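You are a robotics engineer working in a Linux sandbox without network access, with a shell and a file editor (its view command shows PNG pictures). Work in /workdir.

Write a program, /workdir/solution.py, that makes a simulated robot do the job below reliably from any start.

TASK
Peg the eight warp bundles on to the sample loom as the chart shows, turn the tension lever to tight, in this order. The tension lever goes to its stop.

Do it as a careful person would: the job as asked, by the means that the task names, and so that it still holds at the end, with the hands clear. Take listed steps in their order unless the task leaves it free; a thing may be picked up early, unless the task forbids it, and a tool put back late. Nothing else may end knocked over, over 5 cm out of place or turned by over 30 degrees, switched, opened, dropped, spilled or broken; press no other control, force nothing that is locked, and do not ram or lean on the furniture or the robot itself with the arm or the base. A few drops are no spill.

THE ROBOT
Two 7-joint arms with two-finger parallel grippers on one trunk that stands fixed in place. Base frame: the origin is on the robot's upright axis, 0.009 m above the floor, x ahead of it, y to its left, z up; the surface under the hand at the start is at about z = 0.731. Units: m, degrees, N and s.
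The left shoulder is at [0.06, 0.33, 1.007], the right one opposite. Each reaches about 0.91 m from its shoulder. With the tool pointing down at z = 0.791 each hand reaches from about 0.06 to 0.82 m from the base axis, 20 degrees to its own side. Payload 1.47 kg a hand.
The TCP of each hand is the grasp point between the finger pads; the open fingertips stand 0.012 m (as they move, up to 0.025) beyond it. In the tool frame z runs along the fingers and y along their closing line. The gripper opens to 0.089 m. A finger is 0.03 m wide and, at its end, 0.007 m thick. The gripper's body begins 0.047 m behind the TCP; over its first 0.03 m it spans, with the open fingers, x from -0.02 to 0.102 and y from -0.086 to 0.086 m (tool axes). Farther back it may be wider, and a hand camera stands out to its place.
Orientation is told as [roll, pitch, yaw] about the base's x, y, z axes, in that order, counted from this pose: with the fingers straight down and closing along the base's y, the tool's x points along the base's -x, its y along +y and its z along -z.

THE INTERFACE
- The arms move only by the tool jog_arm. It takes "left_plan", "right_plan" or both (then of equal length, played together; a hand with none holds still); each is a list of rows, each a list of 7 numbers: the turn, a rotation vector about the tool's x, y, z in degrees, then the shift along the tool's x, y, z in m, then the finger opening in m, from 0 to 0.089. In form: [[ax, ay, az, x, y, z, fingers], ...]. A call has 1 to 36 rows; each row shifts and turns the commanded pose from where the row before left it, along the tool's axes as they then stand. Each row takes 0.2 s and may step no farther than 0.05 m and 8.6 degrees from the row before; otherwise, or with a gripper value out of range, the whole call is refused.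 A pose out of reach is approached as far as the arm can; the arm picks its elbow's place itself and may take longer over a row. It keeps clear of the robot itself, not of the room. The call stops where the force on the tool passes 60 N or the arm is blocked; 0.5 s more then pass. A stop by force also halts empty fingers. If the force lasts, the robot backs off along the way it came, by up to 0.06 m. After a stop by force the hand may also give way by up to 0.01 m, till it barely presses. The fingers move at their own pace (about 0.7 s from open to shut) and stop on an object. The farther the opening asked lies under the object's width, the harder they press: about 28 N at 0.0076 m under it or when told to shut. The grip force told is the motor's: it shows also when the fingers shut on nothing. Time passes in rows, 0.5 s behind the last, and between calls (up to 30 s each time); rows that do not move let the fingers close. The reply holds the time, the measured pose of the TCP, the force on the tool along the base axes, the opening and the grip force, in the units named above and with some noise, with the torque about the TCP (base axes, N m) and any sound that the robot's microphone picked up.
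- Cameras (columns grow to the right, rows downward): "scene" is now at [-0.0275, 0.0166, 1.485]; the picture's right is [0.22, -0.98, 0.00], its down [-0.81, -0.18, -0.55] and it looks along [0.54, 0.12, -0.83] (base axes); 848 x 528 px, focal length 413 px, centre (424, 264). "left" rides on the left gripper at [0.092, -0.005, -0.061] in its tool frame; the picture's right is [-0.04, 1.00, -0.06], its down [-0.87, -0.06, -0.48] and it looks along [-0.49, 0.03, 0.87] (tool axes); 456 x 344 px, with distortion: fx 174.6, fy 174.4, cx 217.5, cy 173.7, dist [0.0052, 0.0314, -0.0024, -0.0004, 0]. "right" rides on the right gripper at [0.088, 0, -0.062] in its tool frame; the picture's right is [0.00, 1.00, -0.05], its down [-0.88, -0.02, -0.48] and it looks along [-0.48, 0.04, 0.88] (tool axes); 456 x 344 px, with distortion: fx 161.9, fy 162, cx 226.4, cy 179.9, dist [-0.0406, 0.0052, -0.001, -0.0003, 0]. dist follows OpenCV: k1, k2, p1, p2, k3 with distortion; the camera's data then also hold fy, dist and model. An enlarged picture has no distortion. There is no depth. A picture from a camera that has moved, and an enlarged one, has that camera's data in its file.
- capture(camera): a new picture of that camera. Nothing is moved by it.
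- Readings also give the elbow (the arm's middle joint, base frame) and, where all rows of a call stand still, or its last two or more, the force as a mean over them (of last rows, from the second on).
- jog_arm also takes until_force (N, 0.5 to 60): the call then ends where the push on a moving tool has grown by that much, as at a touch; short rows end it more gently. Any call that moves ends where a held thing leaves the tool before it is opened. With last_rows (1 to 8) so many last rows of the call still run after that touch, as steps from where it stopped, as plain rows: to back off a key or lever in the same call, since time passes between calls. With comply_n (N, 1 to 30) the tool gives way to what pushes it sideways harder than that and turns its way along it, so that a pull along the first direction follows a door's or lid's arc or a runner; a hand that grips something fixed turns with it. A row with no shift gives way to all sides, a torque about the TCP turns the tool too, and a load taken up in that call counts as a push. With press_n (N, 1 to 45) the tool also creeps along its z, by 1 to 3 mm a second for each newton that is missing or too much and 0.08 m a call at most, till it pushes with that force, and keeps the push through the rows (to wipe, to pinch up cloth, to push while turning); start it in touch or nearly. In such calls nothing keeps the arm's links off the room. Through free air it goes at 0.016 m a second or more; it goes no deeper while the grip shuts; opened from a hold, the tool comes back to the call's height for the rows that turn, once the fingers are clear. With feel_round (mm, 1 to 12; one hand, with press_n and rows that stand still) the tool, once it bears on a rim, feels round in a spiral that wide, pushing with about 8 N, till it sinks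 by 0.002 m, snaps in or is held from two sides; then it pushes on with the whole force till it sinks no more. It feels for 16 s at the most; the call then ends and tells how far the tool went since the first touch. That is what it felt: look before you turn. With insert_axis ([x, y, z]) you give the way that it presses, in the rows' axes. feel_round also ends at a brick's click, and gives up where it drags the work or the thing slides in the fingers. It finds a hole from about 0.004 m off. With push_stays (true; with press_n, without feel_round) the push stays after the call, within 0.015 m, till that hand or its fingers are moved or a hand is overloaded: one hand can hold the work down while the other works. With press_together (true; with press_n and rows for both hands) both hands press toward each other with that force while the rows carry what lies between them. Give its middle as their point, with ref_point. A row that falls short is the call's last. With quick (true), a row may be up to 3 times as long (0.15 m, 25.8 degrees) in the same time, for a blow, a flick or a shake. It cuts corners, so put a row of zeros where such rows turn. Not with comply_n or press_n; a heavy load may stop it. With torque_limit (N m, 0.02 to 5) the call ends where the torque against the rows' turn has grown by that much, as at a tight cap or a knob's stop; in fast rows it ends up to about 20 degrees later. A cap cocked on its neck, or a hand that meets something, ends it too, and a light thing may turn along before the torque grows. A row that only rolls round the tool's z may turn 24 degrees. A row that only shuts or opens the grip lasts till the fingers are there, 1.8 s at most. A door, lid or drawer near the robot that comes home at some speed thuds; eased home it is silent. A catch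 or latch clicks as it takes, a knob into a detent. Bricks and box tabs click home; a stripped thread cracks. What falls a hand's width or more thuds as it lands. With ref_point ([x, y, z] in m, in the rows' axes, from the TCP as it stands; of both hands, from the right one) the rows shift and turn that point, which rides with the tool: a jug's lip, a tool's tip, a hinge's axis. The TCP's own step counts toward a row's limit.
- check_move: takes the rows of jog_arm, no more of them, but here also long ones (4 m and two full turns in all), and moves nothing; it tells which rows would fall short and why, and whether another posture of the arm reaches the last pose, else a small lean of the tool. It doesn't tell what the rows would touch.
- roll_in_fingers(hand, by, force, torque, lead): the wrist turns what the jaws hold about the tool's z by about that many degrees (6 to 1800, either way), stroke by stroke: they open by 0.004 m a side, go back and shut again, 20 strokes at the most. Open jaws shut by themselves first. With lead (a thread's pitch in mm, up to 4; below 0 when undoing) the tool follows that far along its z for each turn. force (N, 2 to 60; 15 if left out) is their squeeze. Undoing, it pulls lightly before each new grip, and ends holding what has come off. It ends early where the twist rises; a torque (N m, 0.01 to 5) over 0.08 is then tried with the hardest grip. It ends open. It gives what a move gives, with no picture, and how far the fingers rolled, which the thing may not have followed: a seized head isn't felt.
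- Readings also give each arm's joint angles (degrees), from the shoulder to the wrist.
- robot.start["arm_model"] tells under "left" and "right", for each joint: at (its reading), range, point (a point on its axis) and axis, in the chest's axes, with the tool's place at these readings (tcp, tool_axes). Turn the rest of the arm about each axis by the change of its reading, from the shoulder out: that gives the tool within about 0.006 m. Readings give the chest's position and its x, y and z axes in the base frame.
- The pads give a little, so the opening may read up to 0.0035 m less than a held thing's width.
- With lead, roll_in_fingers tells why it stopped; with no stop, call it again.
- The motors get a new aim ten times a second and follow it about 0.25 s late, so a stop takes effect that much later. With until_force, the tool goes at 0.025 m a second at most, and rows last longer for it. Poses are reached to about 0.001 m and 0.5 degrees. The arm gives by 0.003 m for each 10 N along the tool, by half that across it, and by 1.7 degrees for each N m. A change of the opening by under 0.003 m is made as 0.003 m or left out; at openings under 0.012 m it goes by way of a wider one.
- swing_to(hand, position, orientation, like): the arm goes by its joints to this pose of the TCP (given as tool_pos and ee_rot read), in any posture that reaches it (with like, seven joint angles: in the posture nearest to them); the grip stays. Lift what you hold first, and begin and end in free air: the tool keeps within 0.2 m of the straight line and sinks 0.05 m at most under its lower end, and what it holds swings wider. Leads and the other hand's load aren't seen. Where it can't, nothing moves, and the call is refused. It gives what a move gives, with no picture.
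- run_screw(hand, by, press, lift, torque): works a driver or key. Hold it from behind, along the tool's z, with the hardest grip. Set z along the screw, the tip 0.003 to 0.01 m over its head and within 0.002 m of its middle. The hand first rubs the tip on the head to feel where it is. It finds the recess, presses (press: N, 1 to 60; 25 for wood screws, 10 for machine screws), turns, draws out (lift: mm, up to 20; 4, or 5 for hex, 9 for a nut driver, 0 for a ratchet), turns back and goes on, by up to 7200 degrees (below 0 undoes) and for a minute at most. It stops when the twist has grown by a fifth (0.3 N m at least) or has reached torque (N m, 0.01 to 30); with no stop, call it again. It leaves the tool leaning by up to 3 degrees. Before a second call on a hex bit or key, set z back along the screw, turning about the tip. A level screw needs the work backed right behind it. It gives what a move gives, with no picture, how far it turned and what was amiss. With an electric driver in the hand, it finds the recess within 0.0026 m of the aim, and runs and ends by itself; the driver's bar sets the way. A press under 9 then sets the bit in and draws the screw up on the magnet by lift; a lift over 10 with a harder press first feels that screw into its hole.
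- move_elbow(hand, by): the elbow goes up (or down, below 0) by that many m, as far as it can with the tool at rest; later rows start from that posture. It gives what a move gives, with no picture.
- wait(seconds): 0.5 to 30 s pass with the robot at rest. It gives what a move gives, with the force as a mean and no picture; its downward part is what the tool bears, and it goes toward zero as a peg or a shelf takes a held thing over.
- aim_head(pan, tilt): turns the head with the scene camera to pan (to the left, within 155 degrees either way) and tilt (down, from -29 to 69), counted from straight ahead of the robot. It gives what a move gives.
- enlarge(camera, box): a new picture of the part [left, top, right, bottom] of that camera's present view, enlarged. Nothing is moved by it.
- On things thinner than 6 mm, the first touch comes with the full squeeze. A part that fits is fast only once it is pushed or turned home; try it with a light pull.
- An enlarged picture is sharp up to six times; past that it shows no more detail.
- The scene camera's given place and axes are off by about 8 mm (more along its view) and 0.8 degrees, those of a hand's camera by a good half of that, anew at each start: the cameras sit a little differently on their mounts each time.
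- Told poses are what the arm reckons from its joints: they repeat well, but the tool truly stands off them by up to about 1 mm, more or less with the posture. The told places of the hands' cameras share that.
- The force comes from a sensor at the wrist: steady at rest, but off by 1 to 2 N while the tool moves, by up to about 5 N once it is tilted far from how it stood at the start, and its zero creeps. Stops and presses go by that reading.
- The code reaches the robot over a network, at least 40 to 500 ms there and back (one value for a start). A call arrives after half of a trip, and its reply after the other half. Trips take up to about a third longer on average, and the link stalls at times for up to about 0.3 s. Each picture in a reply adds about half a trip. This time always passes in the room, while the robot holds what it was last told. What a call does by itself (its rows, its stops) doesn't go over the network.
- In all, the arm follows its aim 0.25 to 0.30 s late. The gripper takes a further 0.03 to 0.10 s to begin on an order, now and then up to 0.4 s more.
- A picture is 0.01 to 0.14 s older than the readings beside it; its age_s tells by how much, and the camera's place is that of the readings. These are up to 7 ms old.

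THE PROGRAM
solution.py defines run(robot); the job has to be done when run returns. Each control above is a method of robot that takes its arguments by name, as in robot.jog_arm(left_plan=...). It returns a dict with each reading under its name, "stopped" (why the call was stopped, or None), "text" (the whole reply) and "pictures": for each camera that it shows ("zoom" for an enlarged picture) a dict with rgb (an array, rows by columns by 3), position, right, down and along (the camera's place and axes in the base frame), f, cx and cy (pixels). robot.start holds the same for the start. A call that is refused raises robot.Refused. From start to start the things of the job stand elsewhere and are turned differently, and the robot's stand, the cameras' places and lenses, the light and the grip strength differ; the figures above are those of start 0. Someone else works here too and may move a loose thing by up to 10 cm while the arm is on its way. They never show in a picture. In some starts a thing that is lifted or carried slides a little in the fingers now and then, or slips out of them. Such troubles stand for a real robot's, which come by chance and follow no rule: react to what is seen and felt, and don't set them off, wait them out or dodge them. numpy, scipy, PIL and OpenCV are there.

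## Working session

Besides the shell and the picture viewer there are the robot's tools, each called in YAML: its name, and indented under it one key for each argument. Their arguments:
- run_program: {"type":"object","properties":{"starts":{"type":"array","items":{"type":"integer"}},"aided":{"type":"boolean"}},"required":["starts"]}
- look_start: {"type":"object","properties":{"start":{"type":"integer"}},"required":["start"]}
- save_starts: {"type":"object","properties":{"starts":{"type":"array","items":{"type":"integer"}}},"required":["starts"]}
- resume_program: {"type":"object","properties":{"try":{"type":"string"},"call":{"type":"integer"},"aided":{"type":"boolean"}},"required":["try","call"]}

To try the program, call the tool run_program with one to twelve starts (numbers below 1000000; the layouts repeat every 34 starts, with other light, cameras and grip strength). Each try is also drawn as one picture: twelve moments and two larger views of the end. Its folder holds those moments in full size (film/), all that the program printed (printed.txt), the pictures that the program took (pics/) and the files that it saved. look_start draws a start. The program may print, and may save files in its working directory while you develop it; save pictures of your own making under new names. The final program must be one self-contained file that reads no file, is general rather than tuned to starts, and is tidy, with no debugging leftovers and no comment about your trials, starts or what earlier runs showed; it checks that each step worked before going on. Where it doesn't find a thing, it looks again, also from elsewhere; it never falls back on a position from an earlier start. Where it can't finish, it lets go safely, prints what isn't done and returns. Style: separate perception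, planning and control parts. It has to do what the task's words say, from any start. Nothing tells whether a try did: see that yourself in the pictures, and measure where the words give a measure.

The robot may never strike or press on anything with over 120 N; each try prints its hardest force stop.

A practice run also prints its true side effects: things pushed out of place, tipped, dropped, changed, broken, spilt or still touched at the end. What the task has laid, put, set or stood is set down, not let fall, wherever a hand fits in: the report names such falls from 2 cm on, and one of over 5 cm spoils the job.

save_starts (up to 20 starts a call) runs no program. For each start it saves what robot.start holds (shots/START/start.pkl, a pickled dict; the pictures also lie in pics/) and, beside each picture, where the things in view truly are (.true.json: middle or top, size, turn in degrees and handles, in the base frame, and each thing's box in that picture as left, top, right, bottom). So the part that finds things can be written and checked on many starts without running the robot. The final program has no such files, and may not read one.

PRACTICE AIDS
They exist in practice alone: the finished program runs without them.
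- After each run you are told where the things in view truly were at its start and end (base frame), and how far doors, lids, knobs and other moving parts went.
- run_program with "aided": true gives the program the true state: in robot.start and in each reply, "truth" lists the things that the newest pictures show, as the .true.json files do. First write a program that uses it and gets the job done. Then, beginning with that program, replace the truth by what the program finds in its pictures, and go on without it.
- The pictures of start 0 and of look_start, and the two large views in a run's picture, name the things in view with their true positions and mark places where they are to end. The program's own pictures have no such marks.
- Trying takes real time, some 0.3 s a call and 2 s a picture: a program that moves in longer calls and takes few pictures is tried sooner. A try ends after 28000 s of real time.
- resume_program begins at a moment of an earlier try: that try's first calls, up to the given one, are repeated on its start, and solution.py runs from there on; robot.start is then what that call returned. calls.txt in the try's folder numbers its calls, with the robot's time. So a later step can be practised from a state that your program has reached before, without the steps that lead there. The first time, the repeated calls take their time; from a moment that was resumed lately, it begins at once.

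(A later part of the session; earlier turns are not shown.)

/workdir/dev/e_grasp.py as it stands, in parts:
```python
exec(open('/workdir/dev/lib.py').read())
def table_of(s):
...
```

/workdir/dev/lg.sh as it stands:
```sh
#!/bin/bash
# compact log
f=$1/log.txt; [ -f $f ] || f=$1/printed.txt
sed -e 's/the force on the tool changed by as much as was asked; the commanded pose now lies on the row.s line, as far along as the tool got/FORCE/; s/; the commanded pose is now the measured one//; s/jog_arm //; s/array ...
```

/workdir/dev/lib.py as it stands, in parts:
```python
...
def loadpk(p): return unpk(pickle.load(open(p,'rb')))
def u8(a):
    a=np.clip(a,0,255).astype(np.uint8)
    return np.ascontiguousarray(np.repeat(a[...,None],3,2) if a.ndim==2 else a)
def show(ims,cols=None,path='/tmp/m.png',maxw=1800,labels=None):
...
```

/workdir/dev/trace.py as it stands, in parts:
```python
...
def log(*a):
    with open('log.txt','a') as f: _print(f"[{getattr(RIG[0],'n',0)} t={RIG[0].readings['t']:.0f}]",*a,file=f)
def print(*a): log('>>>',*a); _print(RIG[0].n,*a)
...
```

View /tmp/m.png

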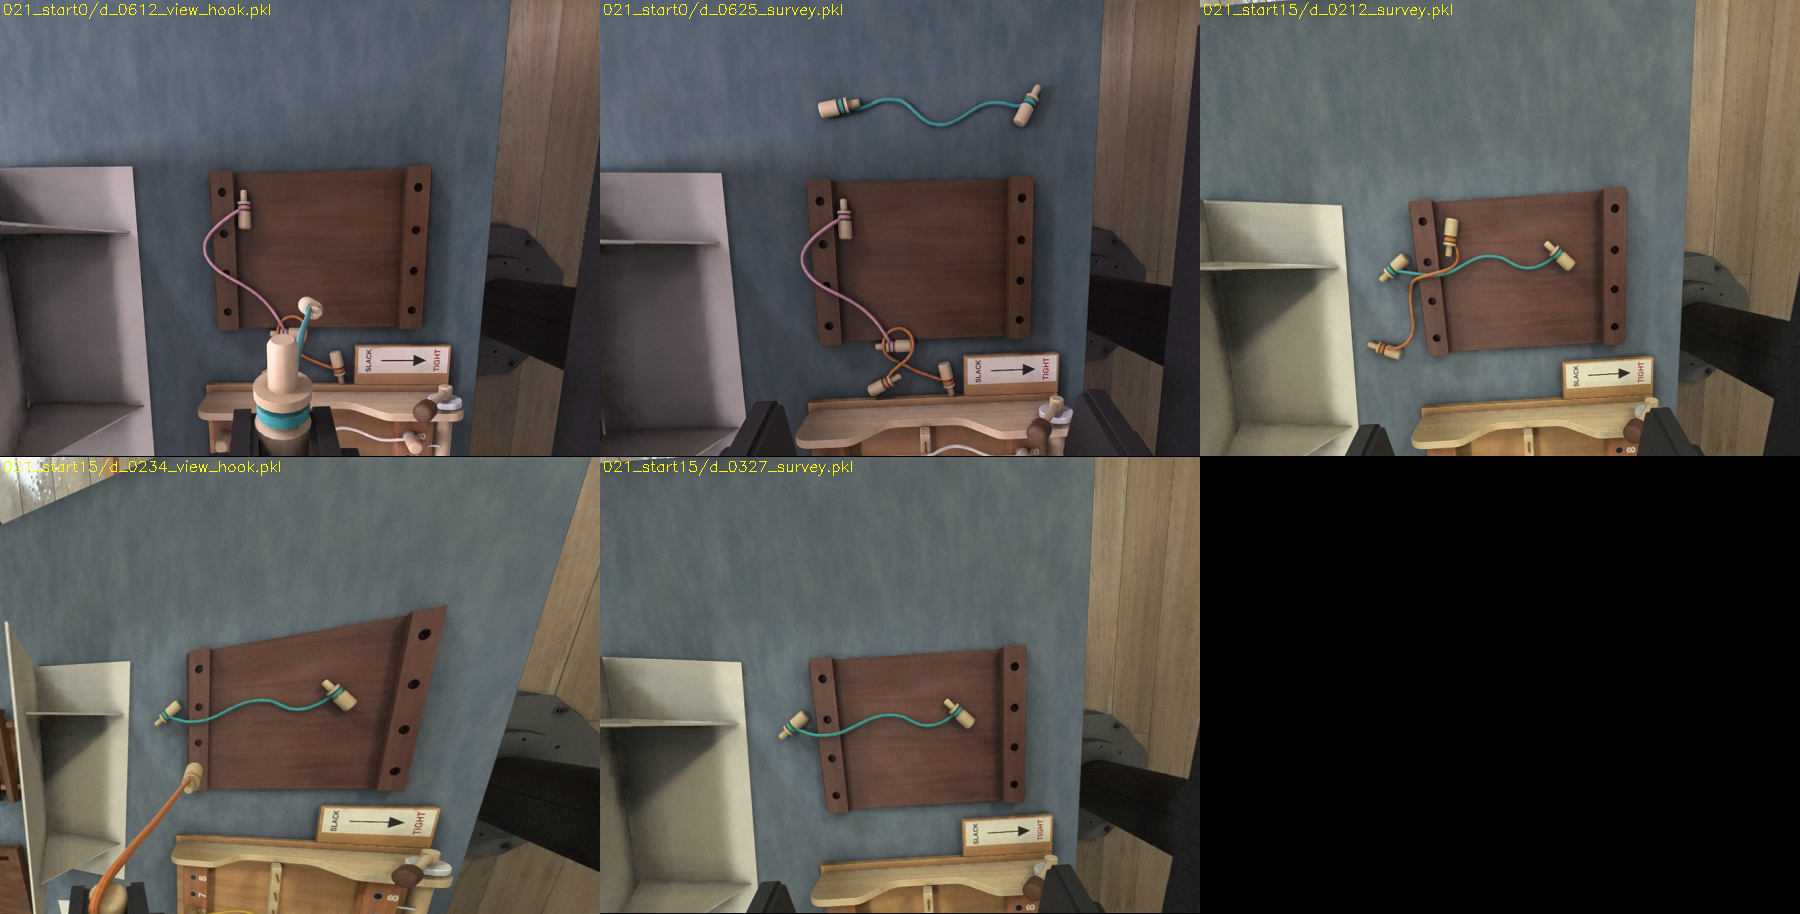

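```bash
cd /workdir && cat > dev/pv.py <<'E'
exec(open('/workdir/dev/lib.py').read())
# usage: pv.py WIDTH COLS run:call ...
ims=[];labs=[]; W=int(sys.argv[1])
for a in sys.argv[3:]:
    r,n=a.split(':')
    for f in glob.glob(f'/workdir/runs/{r.replace("s","_start")}/d_{int(n):04d}_*'):
        v=loadpk(f); v=v[0] if isinstance(v,list) else v
        im=u8(v.rgb); ims.append(cv2.resize(im,None,fx=W/max(im.shape[:2]),fy=W/max(im.shape[:2]),interpolation=cv2.INTER_AREA)); labs.append(a+' '+f.split('/d_')[1][5:-4])
show(ims,int(sys.argv[2]),labels=labs)
E
bash dev/lg.sh runs/021_start1 | grep "survey\|CHOOSE\|HOOK\|hook\|laid\|LANE" | grep -B4 -A4 HOOKED | cut -c1-150; rm -f /tmp/m.png; python3 dev/pv.py 600 3 021s0:747 021s0:760 021s0:881
```

```text
[432 t=753] LANE 2 [('left', (0.23), 0), ('right', (0.0), 0)]
[439 t=769] LANE 2 [('left', (0.23), 0), ('right', (0.0), 0)]
[487 t=824] CHOOSE lane 1 head 0.21 [ 0.3045 -0.4039 -0.0493] [ 0. 0. -1.]
[510 t=880] hook check 6
[510 t=880] HOOKED
[516 t=906] laid down [-0.0165 -0.5062 0.1747]
[523 t=910] survey {3: (2, 56, ''), 1: (2, 57, ''), 6: (2, 54, {5}), 5: (1, 56, {6})}
[523 t=910] CHOOSE lane 3 head 0.04 [ 0.1477 -0.4736 -0.0493] [ 0. 0. -1.]
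[542 t=960] hook check 6
--
[662 t=1171] LANE 1 [('left', (0.23), 0), ('right', (0.0), 0)]
[709 t=1228] survey {5: (2, 56, {6}), 6: (2, 55, {5})}
[709 t=1228] CHOOSE lane 5 head 0.03 [ 0.1306 -0.4283 -0.0433] [ 0. 0. -1.]
[729 t=1282] hook check 1
[729 t=1282] HOOKED
[735 t=1307] laid down [-0.0149 -0.4962 0.1753]
[742 t=1311] survey {5: (2, 53, ''), 6: (2, 57, '')}
[742 t=1311] CHOOSE lane 6 head 0.02 [ 0.1492 -0.4126 -0.0433] [ 0. 0. -1.]
[782 t=1405] LANE 6 [('left', (0.23), 0), ('right', (0.0), 0)]
```

View /tmp/m.png

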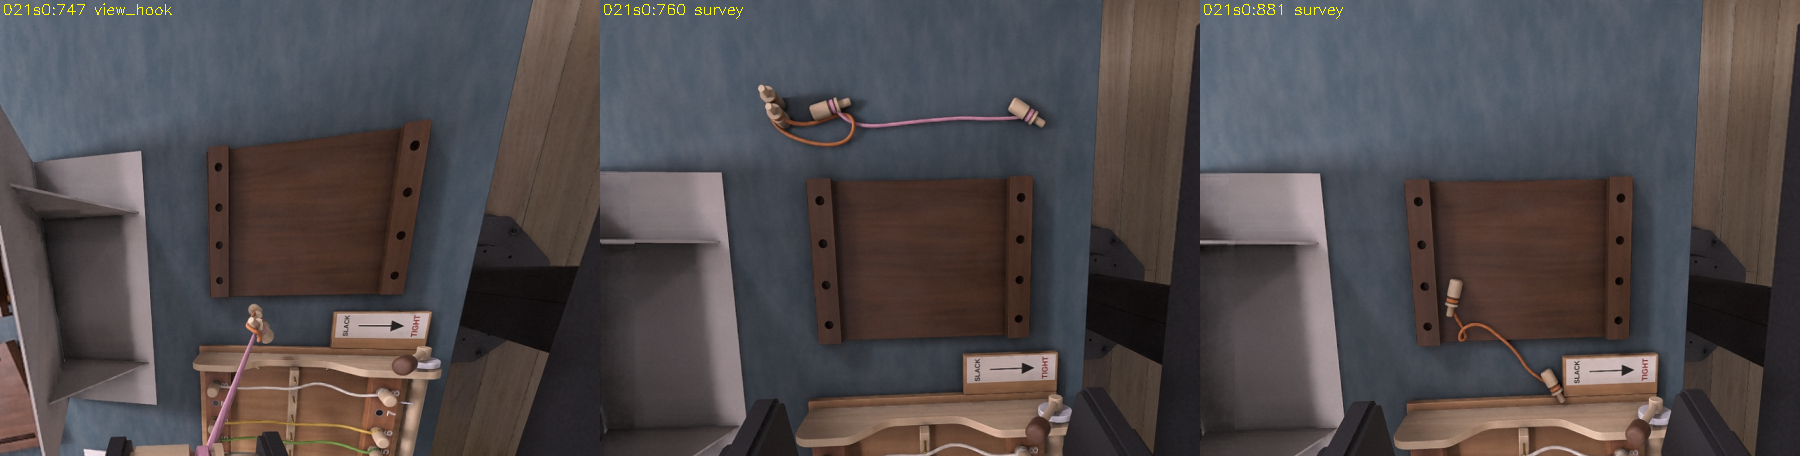

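```bash
cd /workdir && cat > dev/pinches.py <<'E'
import re,glob,sys
rows=[]
for f in sorted(glob.glob(f'/workdir/runs/{sys.argv[1]}_start*/log.txt')):
    s=f.split('start')[1].split('/')[0]
    for blk in open(f).read().split('CHOOSE')[1:]:
        L=blk.split('\n'); o=[]; ok=None
        for l in L:
            if 'pinched' in l: ok=True; break
            if '>>>' in l: ok=False; o.append(l.split(']')[0]+' '+l.split('Setback:')[-1][:22]); break
            if 'again' in l and 'seek' not in l or 'felt' in l or 'LET GO' in l: o.append(l.split(']',1)[1] if 'LET' not in l else l)
        t=re.sub(' +',' ',L[0][:18]+' '.join(o)); m=re.findall(r'(?:head|END|CORD) ([0-9.]+)',L[0])
        rows.append((ok,float(m[0]),s,t))
for r in rows:
    if not r[0]: print(r[2],r[3][:230])
print('OK:',' '.join(f"{r[3].split()[2][0]}{r[1]:.1f}" for r in sorted(rows,key=lambda r:r[1]) if r[0] and r[1]>0.8),len(rows))
E
python3 dev/pinches.py 021
```

```text
0  lane 2 head 1.27 again head 3.27 [ 0.0646 0.3654 -0.0433] [ 0. 0. -1.] felt True [ 1.4 -0.4 12.3] [-0.1 -1.3 4.5] [374 t=638] LET GO pinch 0.0 [-0.5 0.1 0.5] [376 t=639 the fingers did not g
1  lane 2 head 1.2 [ again head 3.17 [-0.0428 0.2237 -0.0471] [-0.13 -0.12 -0.98] felt True [ 2. 1.5 12.8] [-3.2 1.5 12.7] [369 t=630] LET GO pinch 0.0 [0.3 0.1 0.8] [371 t=632 the fingers did not g
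10  lane 7 head 1.18 again head 3.2 [ 0.073 0.2814 -0.0433] [ 0. 0. -1.] felt True [ 1.2 0.7 12.9] [-1.8 2.2 8.2] [450 t=742] LET GO pinch 0.0 [0.1 1.8 2.7] [452 t=743 the fingers did not g
11  lane 6 head 1.17 again head 3.17 [ 0.1833 -0.4941 -0.0493] [ 0. 0. -1.] felt True [ 0.2 -1. 13. ] [-2.4 -0.4 6.4] [143 t=245] LET GO pinch 0.0 [ 1.6 -0.3 3.2] [145 t=246 the fingers did not g
11  lane 2 CORD 5.03 felt False [-0.4 0. -0.9] [0.2 0.2 0.1] [675 t=1064] LET GO pinch 0.0 [ 0.8 1.1 -0.6] [677 t=1066 the fingers did not g
12  lane 7 head 1.45 again head 3.33 [ 0.0144 0.2079 -0.048 ] [ 0. 0. -1.] felt True [ 2.9 -2.6 13.3] [ 1.5 -3.5 6.6] [531 t=949] LET GO pinch 0.0 [0.1 0.1 0.7] [533 t=951 the fingers did not g
12  lane 7 head 2.84 again head 4.69 [-0.0507 0.394 -0.0449] [-0.12 -0.17 -0.98] [648 t=1156 the fingers met somet
14  lane 5 head 2.5 [ again head 2.52 [ 0.2838 -0.2879 -0.0471] [-0.05 0.11 -0.99] felt True [ 1.2 -0.9 12.1] [-0.4 -2.4 5.9] [562 t=1194] LET GO pinch 0.0 [ 1.1 -0.6 2.3] [564 t=1196 the fingers did not g
14  lane 5 head 2.53 again head 4.53 [ 0.2829 -0.2852 -0.0471] [-0.05 0.11 -0.99] felt True [ 1.5 -2.5 11.1] [-2.1 -2.5 5.7] [585 t=1241] LET GO pinch 0.0 [ 0.8 -0.7 3.3] [587 t=1243 the fingers did not g
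3  lane 3 head 4.2 [ again head 5.66 [ 0.2876 -0.1769 -0.0452] [ 0.24 0.05 -0.97] felt True [-0.7 -0.8 17.1] [-2.7 -2.2 8. ] [789 t=1298] LET GO pinch 0.0 [-0.4 -0.4 0.8] [791 t=1300 the fingers did not g
4  lane 5 CORD 8.14 felt True [ 3.2 -2.1 8.7] [-0.1 -1.1 5.6] [325 t=522] LET GO pinch 0.0 [-0.6 1.4 -0.6] [327 t=523 the fingers did not g
5  lane 3 CORD 3.89 felt True [0.4 1.5 6.8] [-0.7 0.8 6. ] [848 t=1416] LET GO pinch 0.0 [ 1.6 -0.2 1. ] [850 t=1418 the fingers did not g
7  lane 1 head 0.56 again head 1.13 [ 0.3005 -0.4481 -0.0471] [ 0.08 -0.15 -0.98] felt True [ 0. 1.7 12.7] [1.2 0.7 3.8] [53 t=107] LET GO pinch 0.0 [-0.2 -0.1 0.5] [55 t=108 the fingers did not g
7  lane 3 head 1.14 again head 2.62 [ 0.0954 -0.1944 -0.0471] [-0.11 -0.05 -0.99] felt True [ 3.2 1. 13.2] [ 0.8 -0.1 6.1] [84 t=168] LET GO pinch 0.0 [-0.4 0.1 1. ] [86 t=169 the fingers did not g
7  lane 6 head 1.34 again head 2.28 [ 0.14 -0.3277 -0.0411] [ 0.08 -0.09 -0.99] felt True [-1.4 1.1 13.7] [-2.1 0. 7.3] [114 t=232] LET GO pinch 0.0 [ 0.1 -0.3 0.3] [116 t=233 the fingers did not g
7  lane 6 head 1.58 again head 3.93 [ 0.1909 -0.2015 -0.0471] [-0.08 -0.15 -0.98] [141 t=293 the fingers met somet
7  lane 1 head 1.72 again head 3.13 [ 0.2999 -0.4491 -0.0471] [ 0.08 -0.15 -0.98] felt True [ 0.9 1.5 12.8] [ 2.2 -1.5 6.3] [171 t=352] LET GO pinch 0.0 [-1. 1.1 2.4] [173 t=354 the fingers did not g
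7  lane 3 head 2.55 again head 4.47 [ 0.0942 -0.1926 -0.0471] [-0.07 0.16 -0.98] felt True [ 1.9 -0.7 9. ] [1.2 0.7 4.3] [291 t=574] LET GO pinch 0.0 [0.3 0.1 0.5] [293 t=575 the fingers did not g
OK: h0.8 h0.9 h0.9 h1.0 h1.0 h1.1 h1.2 h1.2 h1.2 h1.2 h1.3 h1.3 h1.3 h1.3 h1.4 h1.5 E1.6 E1.6 E1.8 E1.8 h1.9 E2.0 E2.3 h2.3 h2.4 h2.5 E2.6 h3.1 C3.2 C3.2 C3.4 h3.8 E5.2 C6.0 E6.3 C7.8 114
```

```bash
cd /workdir && bash dev/lg.sh runs/021_start11 | awk '/^\[(6[5-9]|70)[0-9] /' | grep "survey\|CHOOSE\|pinched" | cut -c1-160; bash dev/lg.sh runs/021_start3 | grep "CHOOSE\|loom" | cut -c1-160; rm -f /tmp/m.png; python3 dev/pv.py 600 3 021s11:676 021s4:326 021s5:849 021s0:375 021s3:790 021s7:54
```

```text
[658 t=1031] survey {2: (2, 30, '')}
[665 t=1038] survey {2: (2, 45, '')}
[665 t=1038] CHOOSE lane 2 CORD 5.03 [ 0.2485 0.1793 -0.038 ] [ 0.33 -0.46 -0.82]
[690 t=1080] survey {5: (2, 52, '')}
[698 t=1088] survey {2: (2, 31, '')}
[698 t=1088] CHOOSE lane 5 END 5.24 [-0.0522 -0.28 -0.048 ] [ 0. 0. -1.]
[709 t=1112] pinched 0.0468 [0.009 0.0127 0.0189] [ 0.1 -0.4 0.6]
[24 t=43] loom [0.4574 0.1321 0.8206 0.0767 0.0299 0.2298]
[43 t=69] CHOOSE lane 6 head 0.07 [ 0.1331 -0.2794 -0.0433] [ 0. 0. -1.]
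[145 t=247] CHOOSE lane 1 head 0.1 [ 0.1681 -0.4546 -0.0493] [ 0. 0. -1.]
[252 t=424] CHOOSE lane 5 head 1.31 [-0.0462 -0.4671 -0.0493] [ 0. 0. -1.]
[352 t=589] CHOOSE lane 0 head 0.01 [ 0.1633 0.4502 -0.0493] [ 0. 0. -1.]
[488 t=793] CHOOSE lane 2 head 0.12 [ 0.0422 0.3314 -0.0433] [ 0. 0. -1.]
[587 t=960] CHOOSE lane 7 head 0.12 [-0.0806 0.2687 -0.0493] [ 0. 0. -1.]
[690 t=1122] CHOOSE lane 4 head 0.77 [-0.0794 0.4183 -0.0493] [ 0. 0. -1.]
[777 t=1270] CHOOSE lane 3 head 4.2 [ 0.2862 -0.175 -0.0452] [ 0.24 0.03 -0.97]
```

View /tmp/m.png

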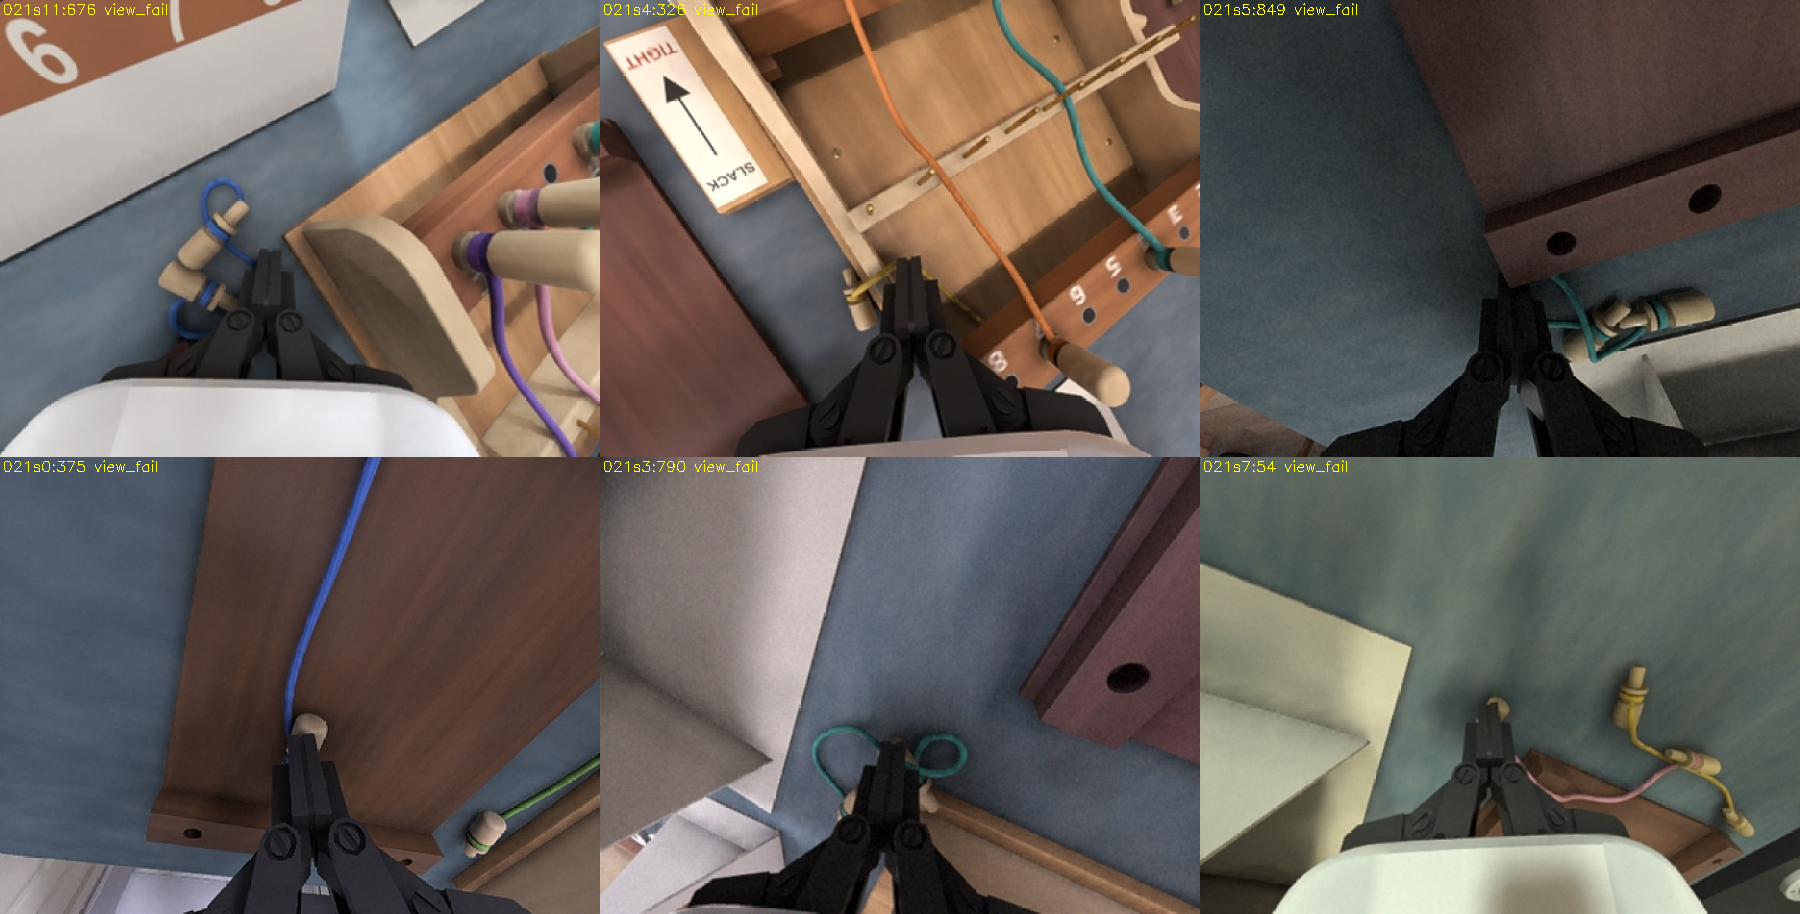

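```bash
cd /workdir && wc -l src/*.py && cat src/a_head.py src/n_grasp.py
```

```text
   98 src/a_head.py
   94 src/b_view.py
  141 src/c_loom.py
  175 src/d_peg.py
   68 src/e_chart.py
  206 src/f_table.py
   22 src/g_lever.py
   64 src/m_kin.py
  232 src/n_grasp.py
   90 src/o_poses.py
  254 src/p_rig.py
   66 src/q_setup.py
  203 src/r_fetch.py
  230 src/s_string.py
  122 src/t_job.py
 2065 total
"""Warp the sample loom as its chart shows, then pull the tension lever to tight.

One hand lifts a bundle off the table. Its pegs hang head down, so each hand in turn catches one
from below, along the peg's axis. Both hands then lay the cord into its lane and press the pegs home.
Lengths are in metres and angles in degrees; poses are 4 x 4 matrices in the base frame.
"""
import itertools
from dataclasses import dataclass

import cv2
import numpy as np
from scipy import ndimage, optimize
from scipy.spatial import cKDTree
from scipy.spatial.transform import Rotation

X, Y, Z = np.eye(3)


# ======================================================================================
# Geometry
# ======================================================================================

def norm(v):
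    return np.linalg.norm(v, axis=-1)


def unit(v):
    v = np.asarray(v, float)
    return v / np.maximum(np.linalg.norm(v, axis=-1, keepdims=True), 1e-12)


def turn(axis, degrees):
    return Rotation.from_rotvec(unit(axis) * degrees, degrees=True).as_matrix()


def rotvec(matrix):
    return Rotation.from_matrix(matrix).as_rotvec(degrees=True)


def wrap(degrees):
    return (degrees + 180.0) % 360.0 - 180.0


def heading(v):
    return np.degrees(np.arctan2(v[1], v[0]))


def angle_between(a, b):
    return np.degrees(np.arccos(np.clip(unit(a) @ unit(b), -1.0, 1.0)))


def roll_pitch_yaw(matrix):
    yaw = heading(matrix[:, 0])
    rest = turn(Z, -yaw) @ matrix
    return np.array([heading([rest[1, 1], -rest[1, 2]]), heading([rest[0, 0], -rest[2, 0]]), yaw])


def pose_of(position=(0.0, 0.0, 0.0), axes=np.eye(3)):
    pose = np.eye(4)
    pose[:3, :3], pose[:3, 3] = axes, position
    return pose


def inverse(pose):
    return pose_of(-pose[:3, :3].T @ pose[:3, 3], pose[:3, :3].T)


def apply(pose, points):
    return np.asarray(points, float) @ pose[:3, :3].T + pose[:3, 3]


def shifted(pose, by):
    return pose_of(pose[:3, 3] + by, pose[:3, :3])


def at_height(pose, z):
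    return shifted(pose, (z - pose[2, 3]) * Z)


def blend(a, b, share):
    between = Rotation.from_rotvec(share * rotvec(a[:3, :3].T @ b[:3, :3]), degrees=True).as_matrix()
    return pose_of(a[:3, 3] + share * (b[:3, 3] - a[:3, 3]), a[:3, :3] @ between)


def axes_from(z, x):
    """Right-handed axes with this z and an x as near as can be to the one given."""
    z = unit(z)
    y = unit(np.cross(z, x))
    return np.column_stack([np.cross(y, z), y, z])


def lattice(*ticks):
    return np.stack(np.meshgrid(*ticks, indexing="ij"), -1)


FINGERS_DOWN = axes_from(-Z, -X)


# ======================================================================================
# Planning: taking a bundle off the table (all in the loom's frame)
# ======================================================================================

FINGERTIP = 0.0245
APPROACH = 0.09
RADDLE = 0.115

# From x, to x, from y, to y, top.
LOOM_FLOORS = ((-0.067, 0.270, -0.150, 0.150, -0.065), (-0.067, 0.060, -0.205, -0.150, -0.065))
LOOM_BARS = ((-0.067, 0.016, -0.138, 0.138, 0.0), (0.212, 0.255, -0.138, 0.138, 0.0),
             (RADDLE - 0.007, RADDLE + 0.007, -0.128, 0.128, 0.022))
LEVER_ROOM = (-0.066, 0.020, -0.173, -0.138, 0.065)


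@dataclass
class Grasp:
    """A pinch on a peg or, without a peg, on a cord."""
    pose: np.ndarray
    opening: float
    peg: Peg | None
    cost: float

    @property
    def place(self):
        return self.peg.at(HEAD_MIDDLE) if self.peg else apply(self.pose, FINGERTIP * Z)

    def is_like(self, other):
        return norm(self.place - other.place) < 0.02 and abs(self.pose[:3, 1] @ other.pose[:3, 1]) > 0.7


def block(x0, x1, y0, y1, top):
    x, y, _ = np.moveaxis(PLAN, -1, 0)
    return np.where((x > x0) & (x < x1) & (y > y0) & (y < y1), top, TABLE)


def ground_heights(boards):
    """The height of what a bundle may lie on, for each cell of PLAN."""
    walls = np.interp(PLAN[..., 0], [0.025, 0.07, 0.16, 0.195], [0.008, -0.03, -0.03, 0.008])
    layers = [block(*floor) for floor in LOOM_FLOORS] + [block(-0.067, 0.27, y, y + 0.012, walls) for y in (-0.139, 0.127)]
    for frame, half in boards:
        inset = half - np.abs(apply(inverse(frame), PLAN)[..., :2])
        layers.append(TABLE + (inset.min(-1) > 0.0) * np.where(inset[..., 0] < 0.029, 0.021, 0.006))
    return np.max(layers, 0).astype(np.float32)


def obstacle_heights(loom, pale, strung):
    """The height of the bars, the lever, the strung lanes and what stands at the back, for each cell of PLAN."""
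    behind = ndimage.distance_transform_edt(np.maximum.accumulate(grown(pale, 0.02), 0)) * CELL
    layers = [block(*part) for part in (*LOOM_BARS, LEVER_ROOM)] + [TABLE + np.clip(4.0 * (behind - 0.018), 0.0, 0.3)]
    for _, y, _ in loom.local(loom.holes[APRON, list(strung)]):
        layers.append(block(-PEG_RADIUS, loom.span + PEG_RADIUS, y - PEG_RADIUS, y + PEG_RADIUS, -HEAD_END))
    return np.max(layers, 0).astype(np.float32)


def settled(peg, eye, ground):
    """The peg, moved along the line of sight to a height at which it can lie on this ground."""
    middle = peg.at(HEAD_MIDDLE)
    floors = ground[cells(peg.at(HEAD_FOOT - 0.003) + 0.003 * np.array([X, -X, Y, -Y]))] + PEG_RADIUS
    floor = floors[np.abs(floors + 0.001 - middle[2]).argmin()]
    height = floor if middle[2] < floor + 0.007 else middle[2]
    return peg.moved(pose_of((middle - eye) * (height - middle[2]) / (middle[2] - eye[2])))


def draped(bundle, eye, ground):
    """The bundle's cord, moved along the lines of sight to where it hangs from its pegs and from the ground's edges."""
    def on_sight(heights):
        return eye + (bundle.cord - eye) * ((heights - eye[2]) / (LYING - eye[2]))[..., None]

    levels = np.arange(0.012, TABLE, -CELL / 2)[:, None]
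    is_under = levels <= cv2.erode(ground, disc(3))[cells(on_sight(levels))] + CORD_RADIUS + CELL / 4
    props = np.where(bundle.shows, levels[is_under.argmax(0), 0], TABLE + CORD_RADIUS)
    for peg in bundle.pegs:
        props[norm(bundle.cord - peg.at(BAND)).argmin()] = peg.at(BAND)[2]
    way = CORD_STEP * np.arange(len(props))
    return on_sight(np.max(props - np.interp(np.abs(way - way[:, None]), [0.0, 0.02, 0.1], [0.0, 0.005, 0.08]), 1))


def runs_through_loom(bundle):
    x, y, _ = bundle.cord[bundle.shows].T
    return np.sum((np.abs(y) < 0.135) & (x > -0.06) & (x < 0.255)) > 2


def finger_reach(opening):
    """How far beyond the TCP the fingertips end when they close on a thing from this opening."""
    return FINGERTIP - 1.6 * (opening - 0.012) ** 2


def gripper_points(opening):
    """Points, in tool axes, on the ends of the fingers as they close and on the rest of the hand."""
    half, both = opening / 2, np.array([[-1.0], [1.0]])
    ends = [lattice(np.linspace(-0.015, 0.015, 7), (both * (half + np.array(ys))).ravel(), [finger_reach(opening) - back])
            for ys, back in (([-0.004, 0.0, 0.007], 0.0), ([0.014], 0.008))]
    outline = ((0.014, 0.0), (0.014, -0.015), (0.02, -0.022), (0.027, -0.029), (0.039, -0.033), (0.051, -0.037),
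               (0.051, -0.06))
    rest = [lattice([-0.018, 0.0, 0.018], both.ravel() * min(half + y, 0.075), [z]) for y, z in outline]
    rest += [lattice(np.linspace(-0.03, 0.105, 10), np.linspace(-0.052, 0.052, 8), [-0.047]),
             lattice([-0.05, 0.03, 0.11], [-0.055, 0.055], [-0.09, -0.15, -0.25])]
    return [np.vstack([part.reshape(-1, 3) for part in parts]) for parts in (ends, rest)]


class Terrain:
    """What the gripper has to keep clear of."""

    def __init__(self, heights, pegs, cords):
        heights, gives_way = heights.copy(), 0.002
        np.maximum.at(heights, cells(cords[:, None] + CELL * np.array([X, -X, Y, -Y])), cords[:, 2:] + CORD_RADIUS / 2)
        for peg, along in itertools.product(pegs, np.arange(HEAD_END, PIN_TIP - gives_way, CELL / 2)):
            radius = PEG_RADIUS if along < 0.0 else PIN_RADIUS
            across = np.linspace(-1.0, 1.0, 35) * (radius - gives_way)
            np.maximum.at(heights, cells(peg.at(along) + np.outer(across, unit(np.cross(peg.axis, Z)))),
                          peg.at(along)[2] + np.sqrt(radius ** 2 - across ** 2))
        self.tight, self.safe, self.wide = (cv2.dilate(heights, disc(margin / CELL)) for margin in (0.001, 0.003, 0.008))

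    def clearance(self, poses, opening, tight=False):
        """How far the gripper could sink from each of these poses."""
        poses, gaps = np.reshape(poses, (-1, 4, 4)), []
        ends, rest = gripper_points(opening)
        for points, heights, margin in ((ends, self.tight if tight else self.safe, 0.0015), (rest, self.wide, 0.006)):
            placed = points @ poses[:, :3, :3].transpose(0, 2, 1) + poses[:, None, :3, 3]
            gaps.append(np.min(placed[..., 2] - heights[cells(placed)], 1) - margin)
        return np.minimum(*gaps)


class Pinches:
    """Poses that have the fingers, leaning in many ways, astride each of some targets as deep as there is room."""

    def __init__(self, targets, directions, yaws, opening, terrain):
        self.target, flip, yaw, pitch, roll = lattice(range(len(targets)), [0, 180], yaws, [0, -10, 10, -20, 20, -32, 32],
                                                      [0, -7, 7, -14, 14]).reshape(-1, 5).T
        angles = np.column_stack([np.broadcast_to(directions, len(targets))[self.target] + flip + yaw, pitch, roll])
        self.opening, self.poses = opening, np.tile(np.eye(4), (len(angles), 1, 1))
        self.poses[:, :3, :3] = Rotation.from_euler("ZYX", angles, degrees=True).as_matrix() @ FINGERS_DOWN
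        self.poses[:, :3, 3] = targets[self.target] - (finger_reach(opening) - 0.01) * self.poses[:, :3, 2]
        self.poses[:, 2, 3] -= np.minimum(terrain.clearance(self.poses, opening, tight=True), 0.0)
        is_cramped = terrain.clearance(self.poses, opening) < -0.002
        self.costs = 0.7 * is_cramped + (yaw / 35.0) ** 2 + (pitch / 50.0) ** 2 + (roll / 22.0) ** 2

    def locate(self, points):
        """For each pose and point: its distance from the middle along and across the pads, and from the fingertips."""
        x, y, z = np.moveaxis((points - self.poses[:, None, :3, 3]) @ self.poses[:, :3, :3], -1, 0)
        return np.abs(x), np.abs(y), finger_reach(self.opening) - z

    def count_swept(self, points, beyond=0.0, margin=0.001):
        """For each pose, how many of these points the fingers pass over until they are this far from the middle."""
        along, across, _ = self.locate(points[cKDTree(self.poses[:, :2, 3]).query(points[:, :2])[0] < 0.04])
        return np.sum((along < 0.015 + margin) & (across >= beyond) & (across < self.opening / 2 + 0.005 + margin), 1)

    def grasps(self, peg, hold, costs):
        """Those that get enough of a hold, which goes from 0 to 1."""
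        costs = self.costs + 5.0 * (1.0 - hold) ** 2 + costs
        return [Grasp(self.poses[k], self.opening, peg, costs[k]) for k in np.flatnonzero(hold > 0.2)]


def head_grasps(peg, terrain, cords):
    """Ways to pinch the peg across its head."""
    along, aside = lattice([-0.038, -0.035, -0.031, -0.027, -0.022, -0.016, -0.01], [0.0, -0.003, 0.003]).reshape(-1, 2).T
    pinches = Pinches(peg.at(along) + np.outer(aside, unit(np.cross(peg.axis, Z))), heading(peg.axis),
                      [0, -15, 15, -30, 30], 0.026, terrain)
    off, _, depth = pinches.locate(peg.at(np.arange(HEAD_END + 0.002, HEAD_FOOT, 0.001)))
    costs = ((aside / 0.006) ** 2 + ((along + 0.026) / 0.025) ** 2)[pinches.target]
    return pinches.grasps(peg, np.mean((off < 0.014) * np.clip((depth - 0.0005) / 0.006, 0.0, 1.0), 1),
                          costs + np.minimum(pinches.count_swept(cords, beyond=0.005) / 5.0, 2.5))


def end_grasps(peg, terrain, cords):
    """Ways to pinch the peg from end to end."""
    along, aside = lattice([0.0, -0.003, 0.003], [0.0, -0.005, 0.005, -0.009, 0.009]).reshape(-1, 2).T
    pinches = Pinches(peg.at((HEAD_END + PIN_TIP) / 2 + along) + np.outer(aside, unit(np.cross(peg.axis, Z))),
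                      heading(peg.axis) + 90.0, [0], 0.058, terrain)
    off, _, depth = pinches.locate(peg.ends)
    costs = 1.5 + ((along / 0.006) ** 2 + (aside / 0.012) ** 2)[pinches.target]
    return pinches.grasps(peg, np.min((off < 0.011) * np.clip((depth - 0.0005) / 0.005, 0.0, 1.0), 1),
                          costs + np.minimum(pinches.count_swept(cords, beyond=0.021) / 4.0, 2.5))


def cord_grasps(bundle, terrain, others):
    """Ways to pinch the bundle's cord where it is plainly seen, runs straight and is clear of the other cords."""
    cord, grasps = bundle.cord, []
    stretches = np.flatnonzero(np.convolve(bundle.shows, np.ones(9), "same") == 9)[::2, None] + np.arange(-4, 5)
    for opening in (0.026, 0.015) if len(stretches) else ():
        pinches = Pinches(cord[stretches[:, 2:-2]].mean(1), heading((cord[stretches[:, -2]] - cord[stretches[:, 1]]).T),
                          [0], opening, terrain)
        off, across, depth = pinches.locate(cord[stretches[pinches.target]])
        is_between = (off < 0.015) & (across < opening / 2 - 0.004)
        hold = np.minimum(np.sum(is_between * np.clip(depth / 0.0015 + 0.5, 0.0, 1.0), 1) / 6.0, 1.0)
        grasps += pinches.grasps(None, hold * (pinches.count_swept(others, margin=0.005) == 0),
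                                 4.0 - 30.0 * opening + (pinches.count_swept(cord, margin=0.0) - is_between.sum(1)) / 4.0)
    return grasps


def best_grasp(grasps, terrain, surcharge):
    """The cheapest grasp that can be approached, or None. `surcharge` gives what a grasp costs for other reasons."""
    best, tried = None, set()
    for grasp in sorted(grasps, key=lambda grasp: grasp.cost):
        if best is not None and grasp.cost > best.cost or len(tried) > 60:
            break
        way = [grasp.pose @ pose_of(-back * Z) for back in np.arange(0.01, APPROACH + 0.01, 0.01)]
        if grasp.pose[:3, :3].tobytes() in tried or terrain.clearance(way, grasp.opening, tight=True).min() < 0.0:
            continue
        tried.add(grasp.pose[:3, :3].tobytes())
        grasp.cost += surcharge(grasp)
        if grasp.cost < (np.inf if best is None else best.cost):
            best = grasp
    return best


def lift_path(grasp, bundle, terrain):
    """Poses that peel the bundle off toward its far end, so that it hardly drags, or draw it out from under a bar."""
    start, far = grasp.pose @ pose_of(-APPROACH * Z), grasp.place
    if runs_through_loom(bundle):
        far = [RADDLE, *far[1:]]
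    elif grasp.peg:
        cord = bundle.cord if len(bundle.pegs) > 1 else np.vstack([bundle.cord[0], bundle.cord[bundle.shows]])
        far = max(cord[[0, -1]], key=lambda end: norm(end - grasp.place))
    over = at_height(pose_of(far, start[:3, :3]), LYING + 0.20)
    path = [blend(start, over, share) for share in np.linspace(0.25, 1.0, 4)]
    path = [shifted(pose, np.clip(0.02 - terrain.clearance(pose, grasp.opening)[0], 0.0, 0.08) * Z) for pose in path]
    return [start, *path, at_height(over, LYING + 0.31)]


def free_strip(terrain, side):
    """The two ends of a strip of open, level ground that is long enough to lay a bundle out on."""
    level = cv2.morphologyEx(terrain.tight, cv2.MORPH_GRADIENT, disc(1)) < 0.002
    allowed = block(-0.08, 0.33, *sorted([0.2 * side, 0.56 * side]), 0.0) == 0.0
    room, run = np.minimum(ndimage.distance_transform_edt(allowed & level) * CELL, 0.05), int(0.28 / CELL)
    sums = np.cumsum(room, 0)
    score = 2.0 * (sums[run:] - sums[:-run]) / run + np.minimum(room[run:], room[:-run])
    i, j = np.unravel_index(blur(score, 8.0).argmax(), score.shape)
    return [np.r_[PLAN[row, j, :2], terrain.tight[row, j]] for row in (i + run, i)]
```

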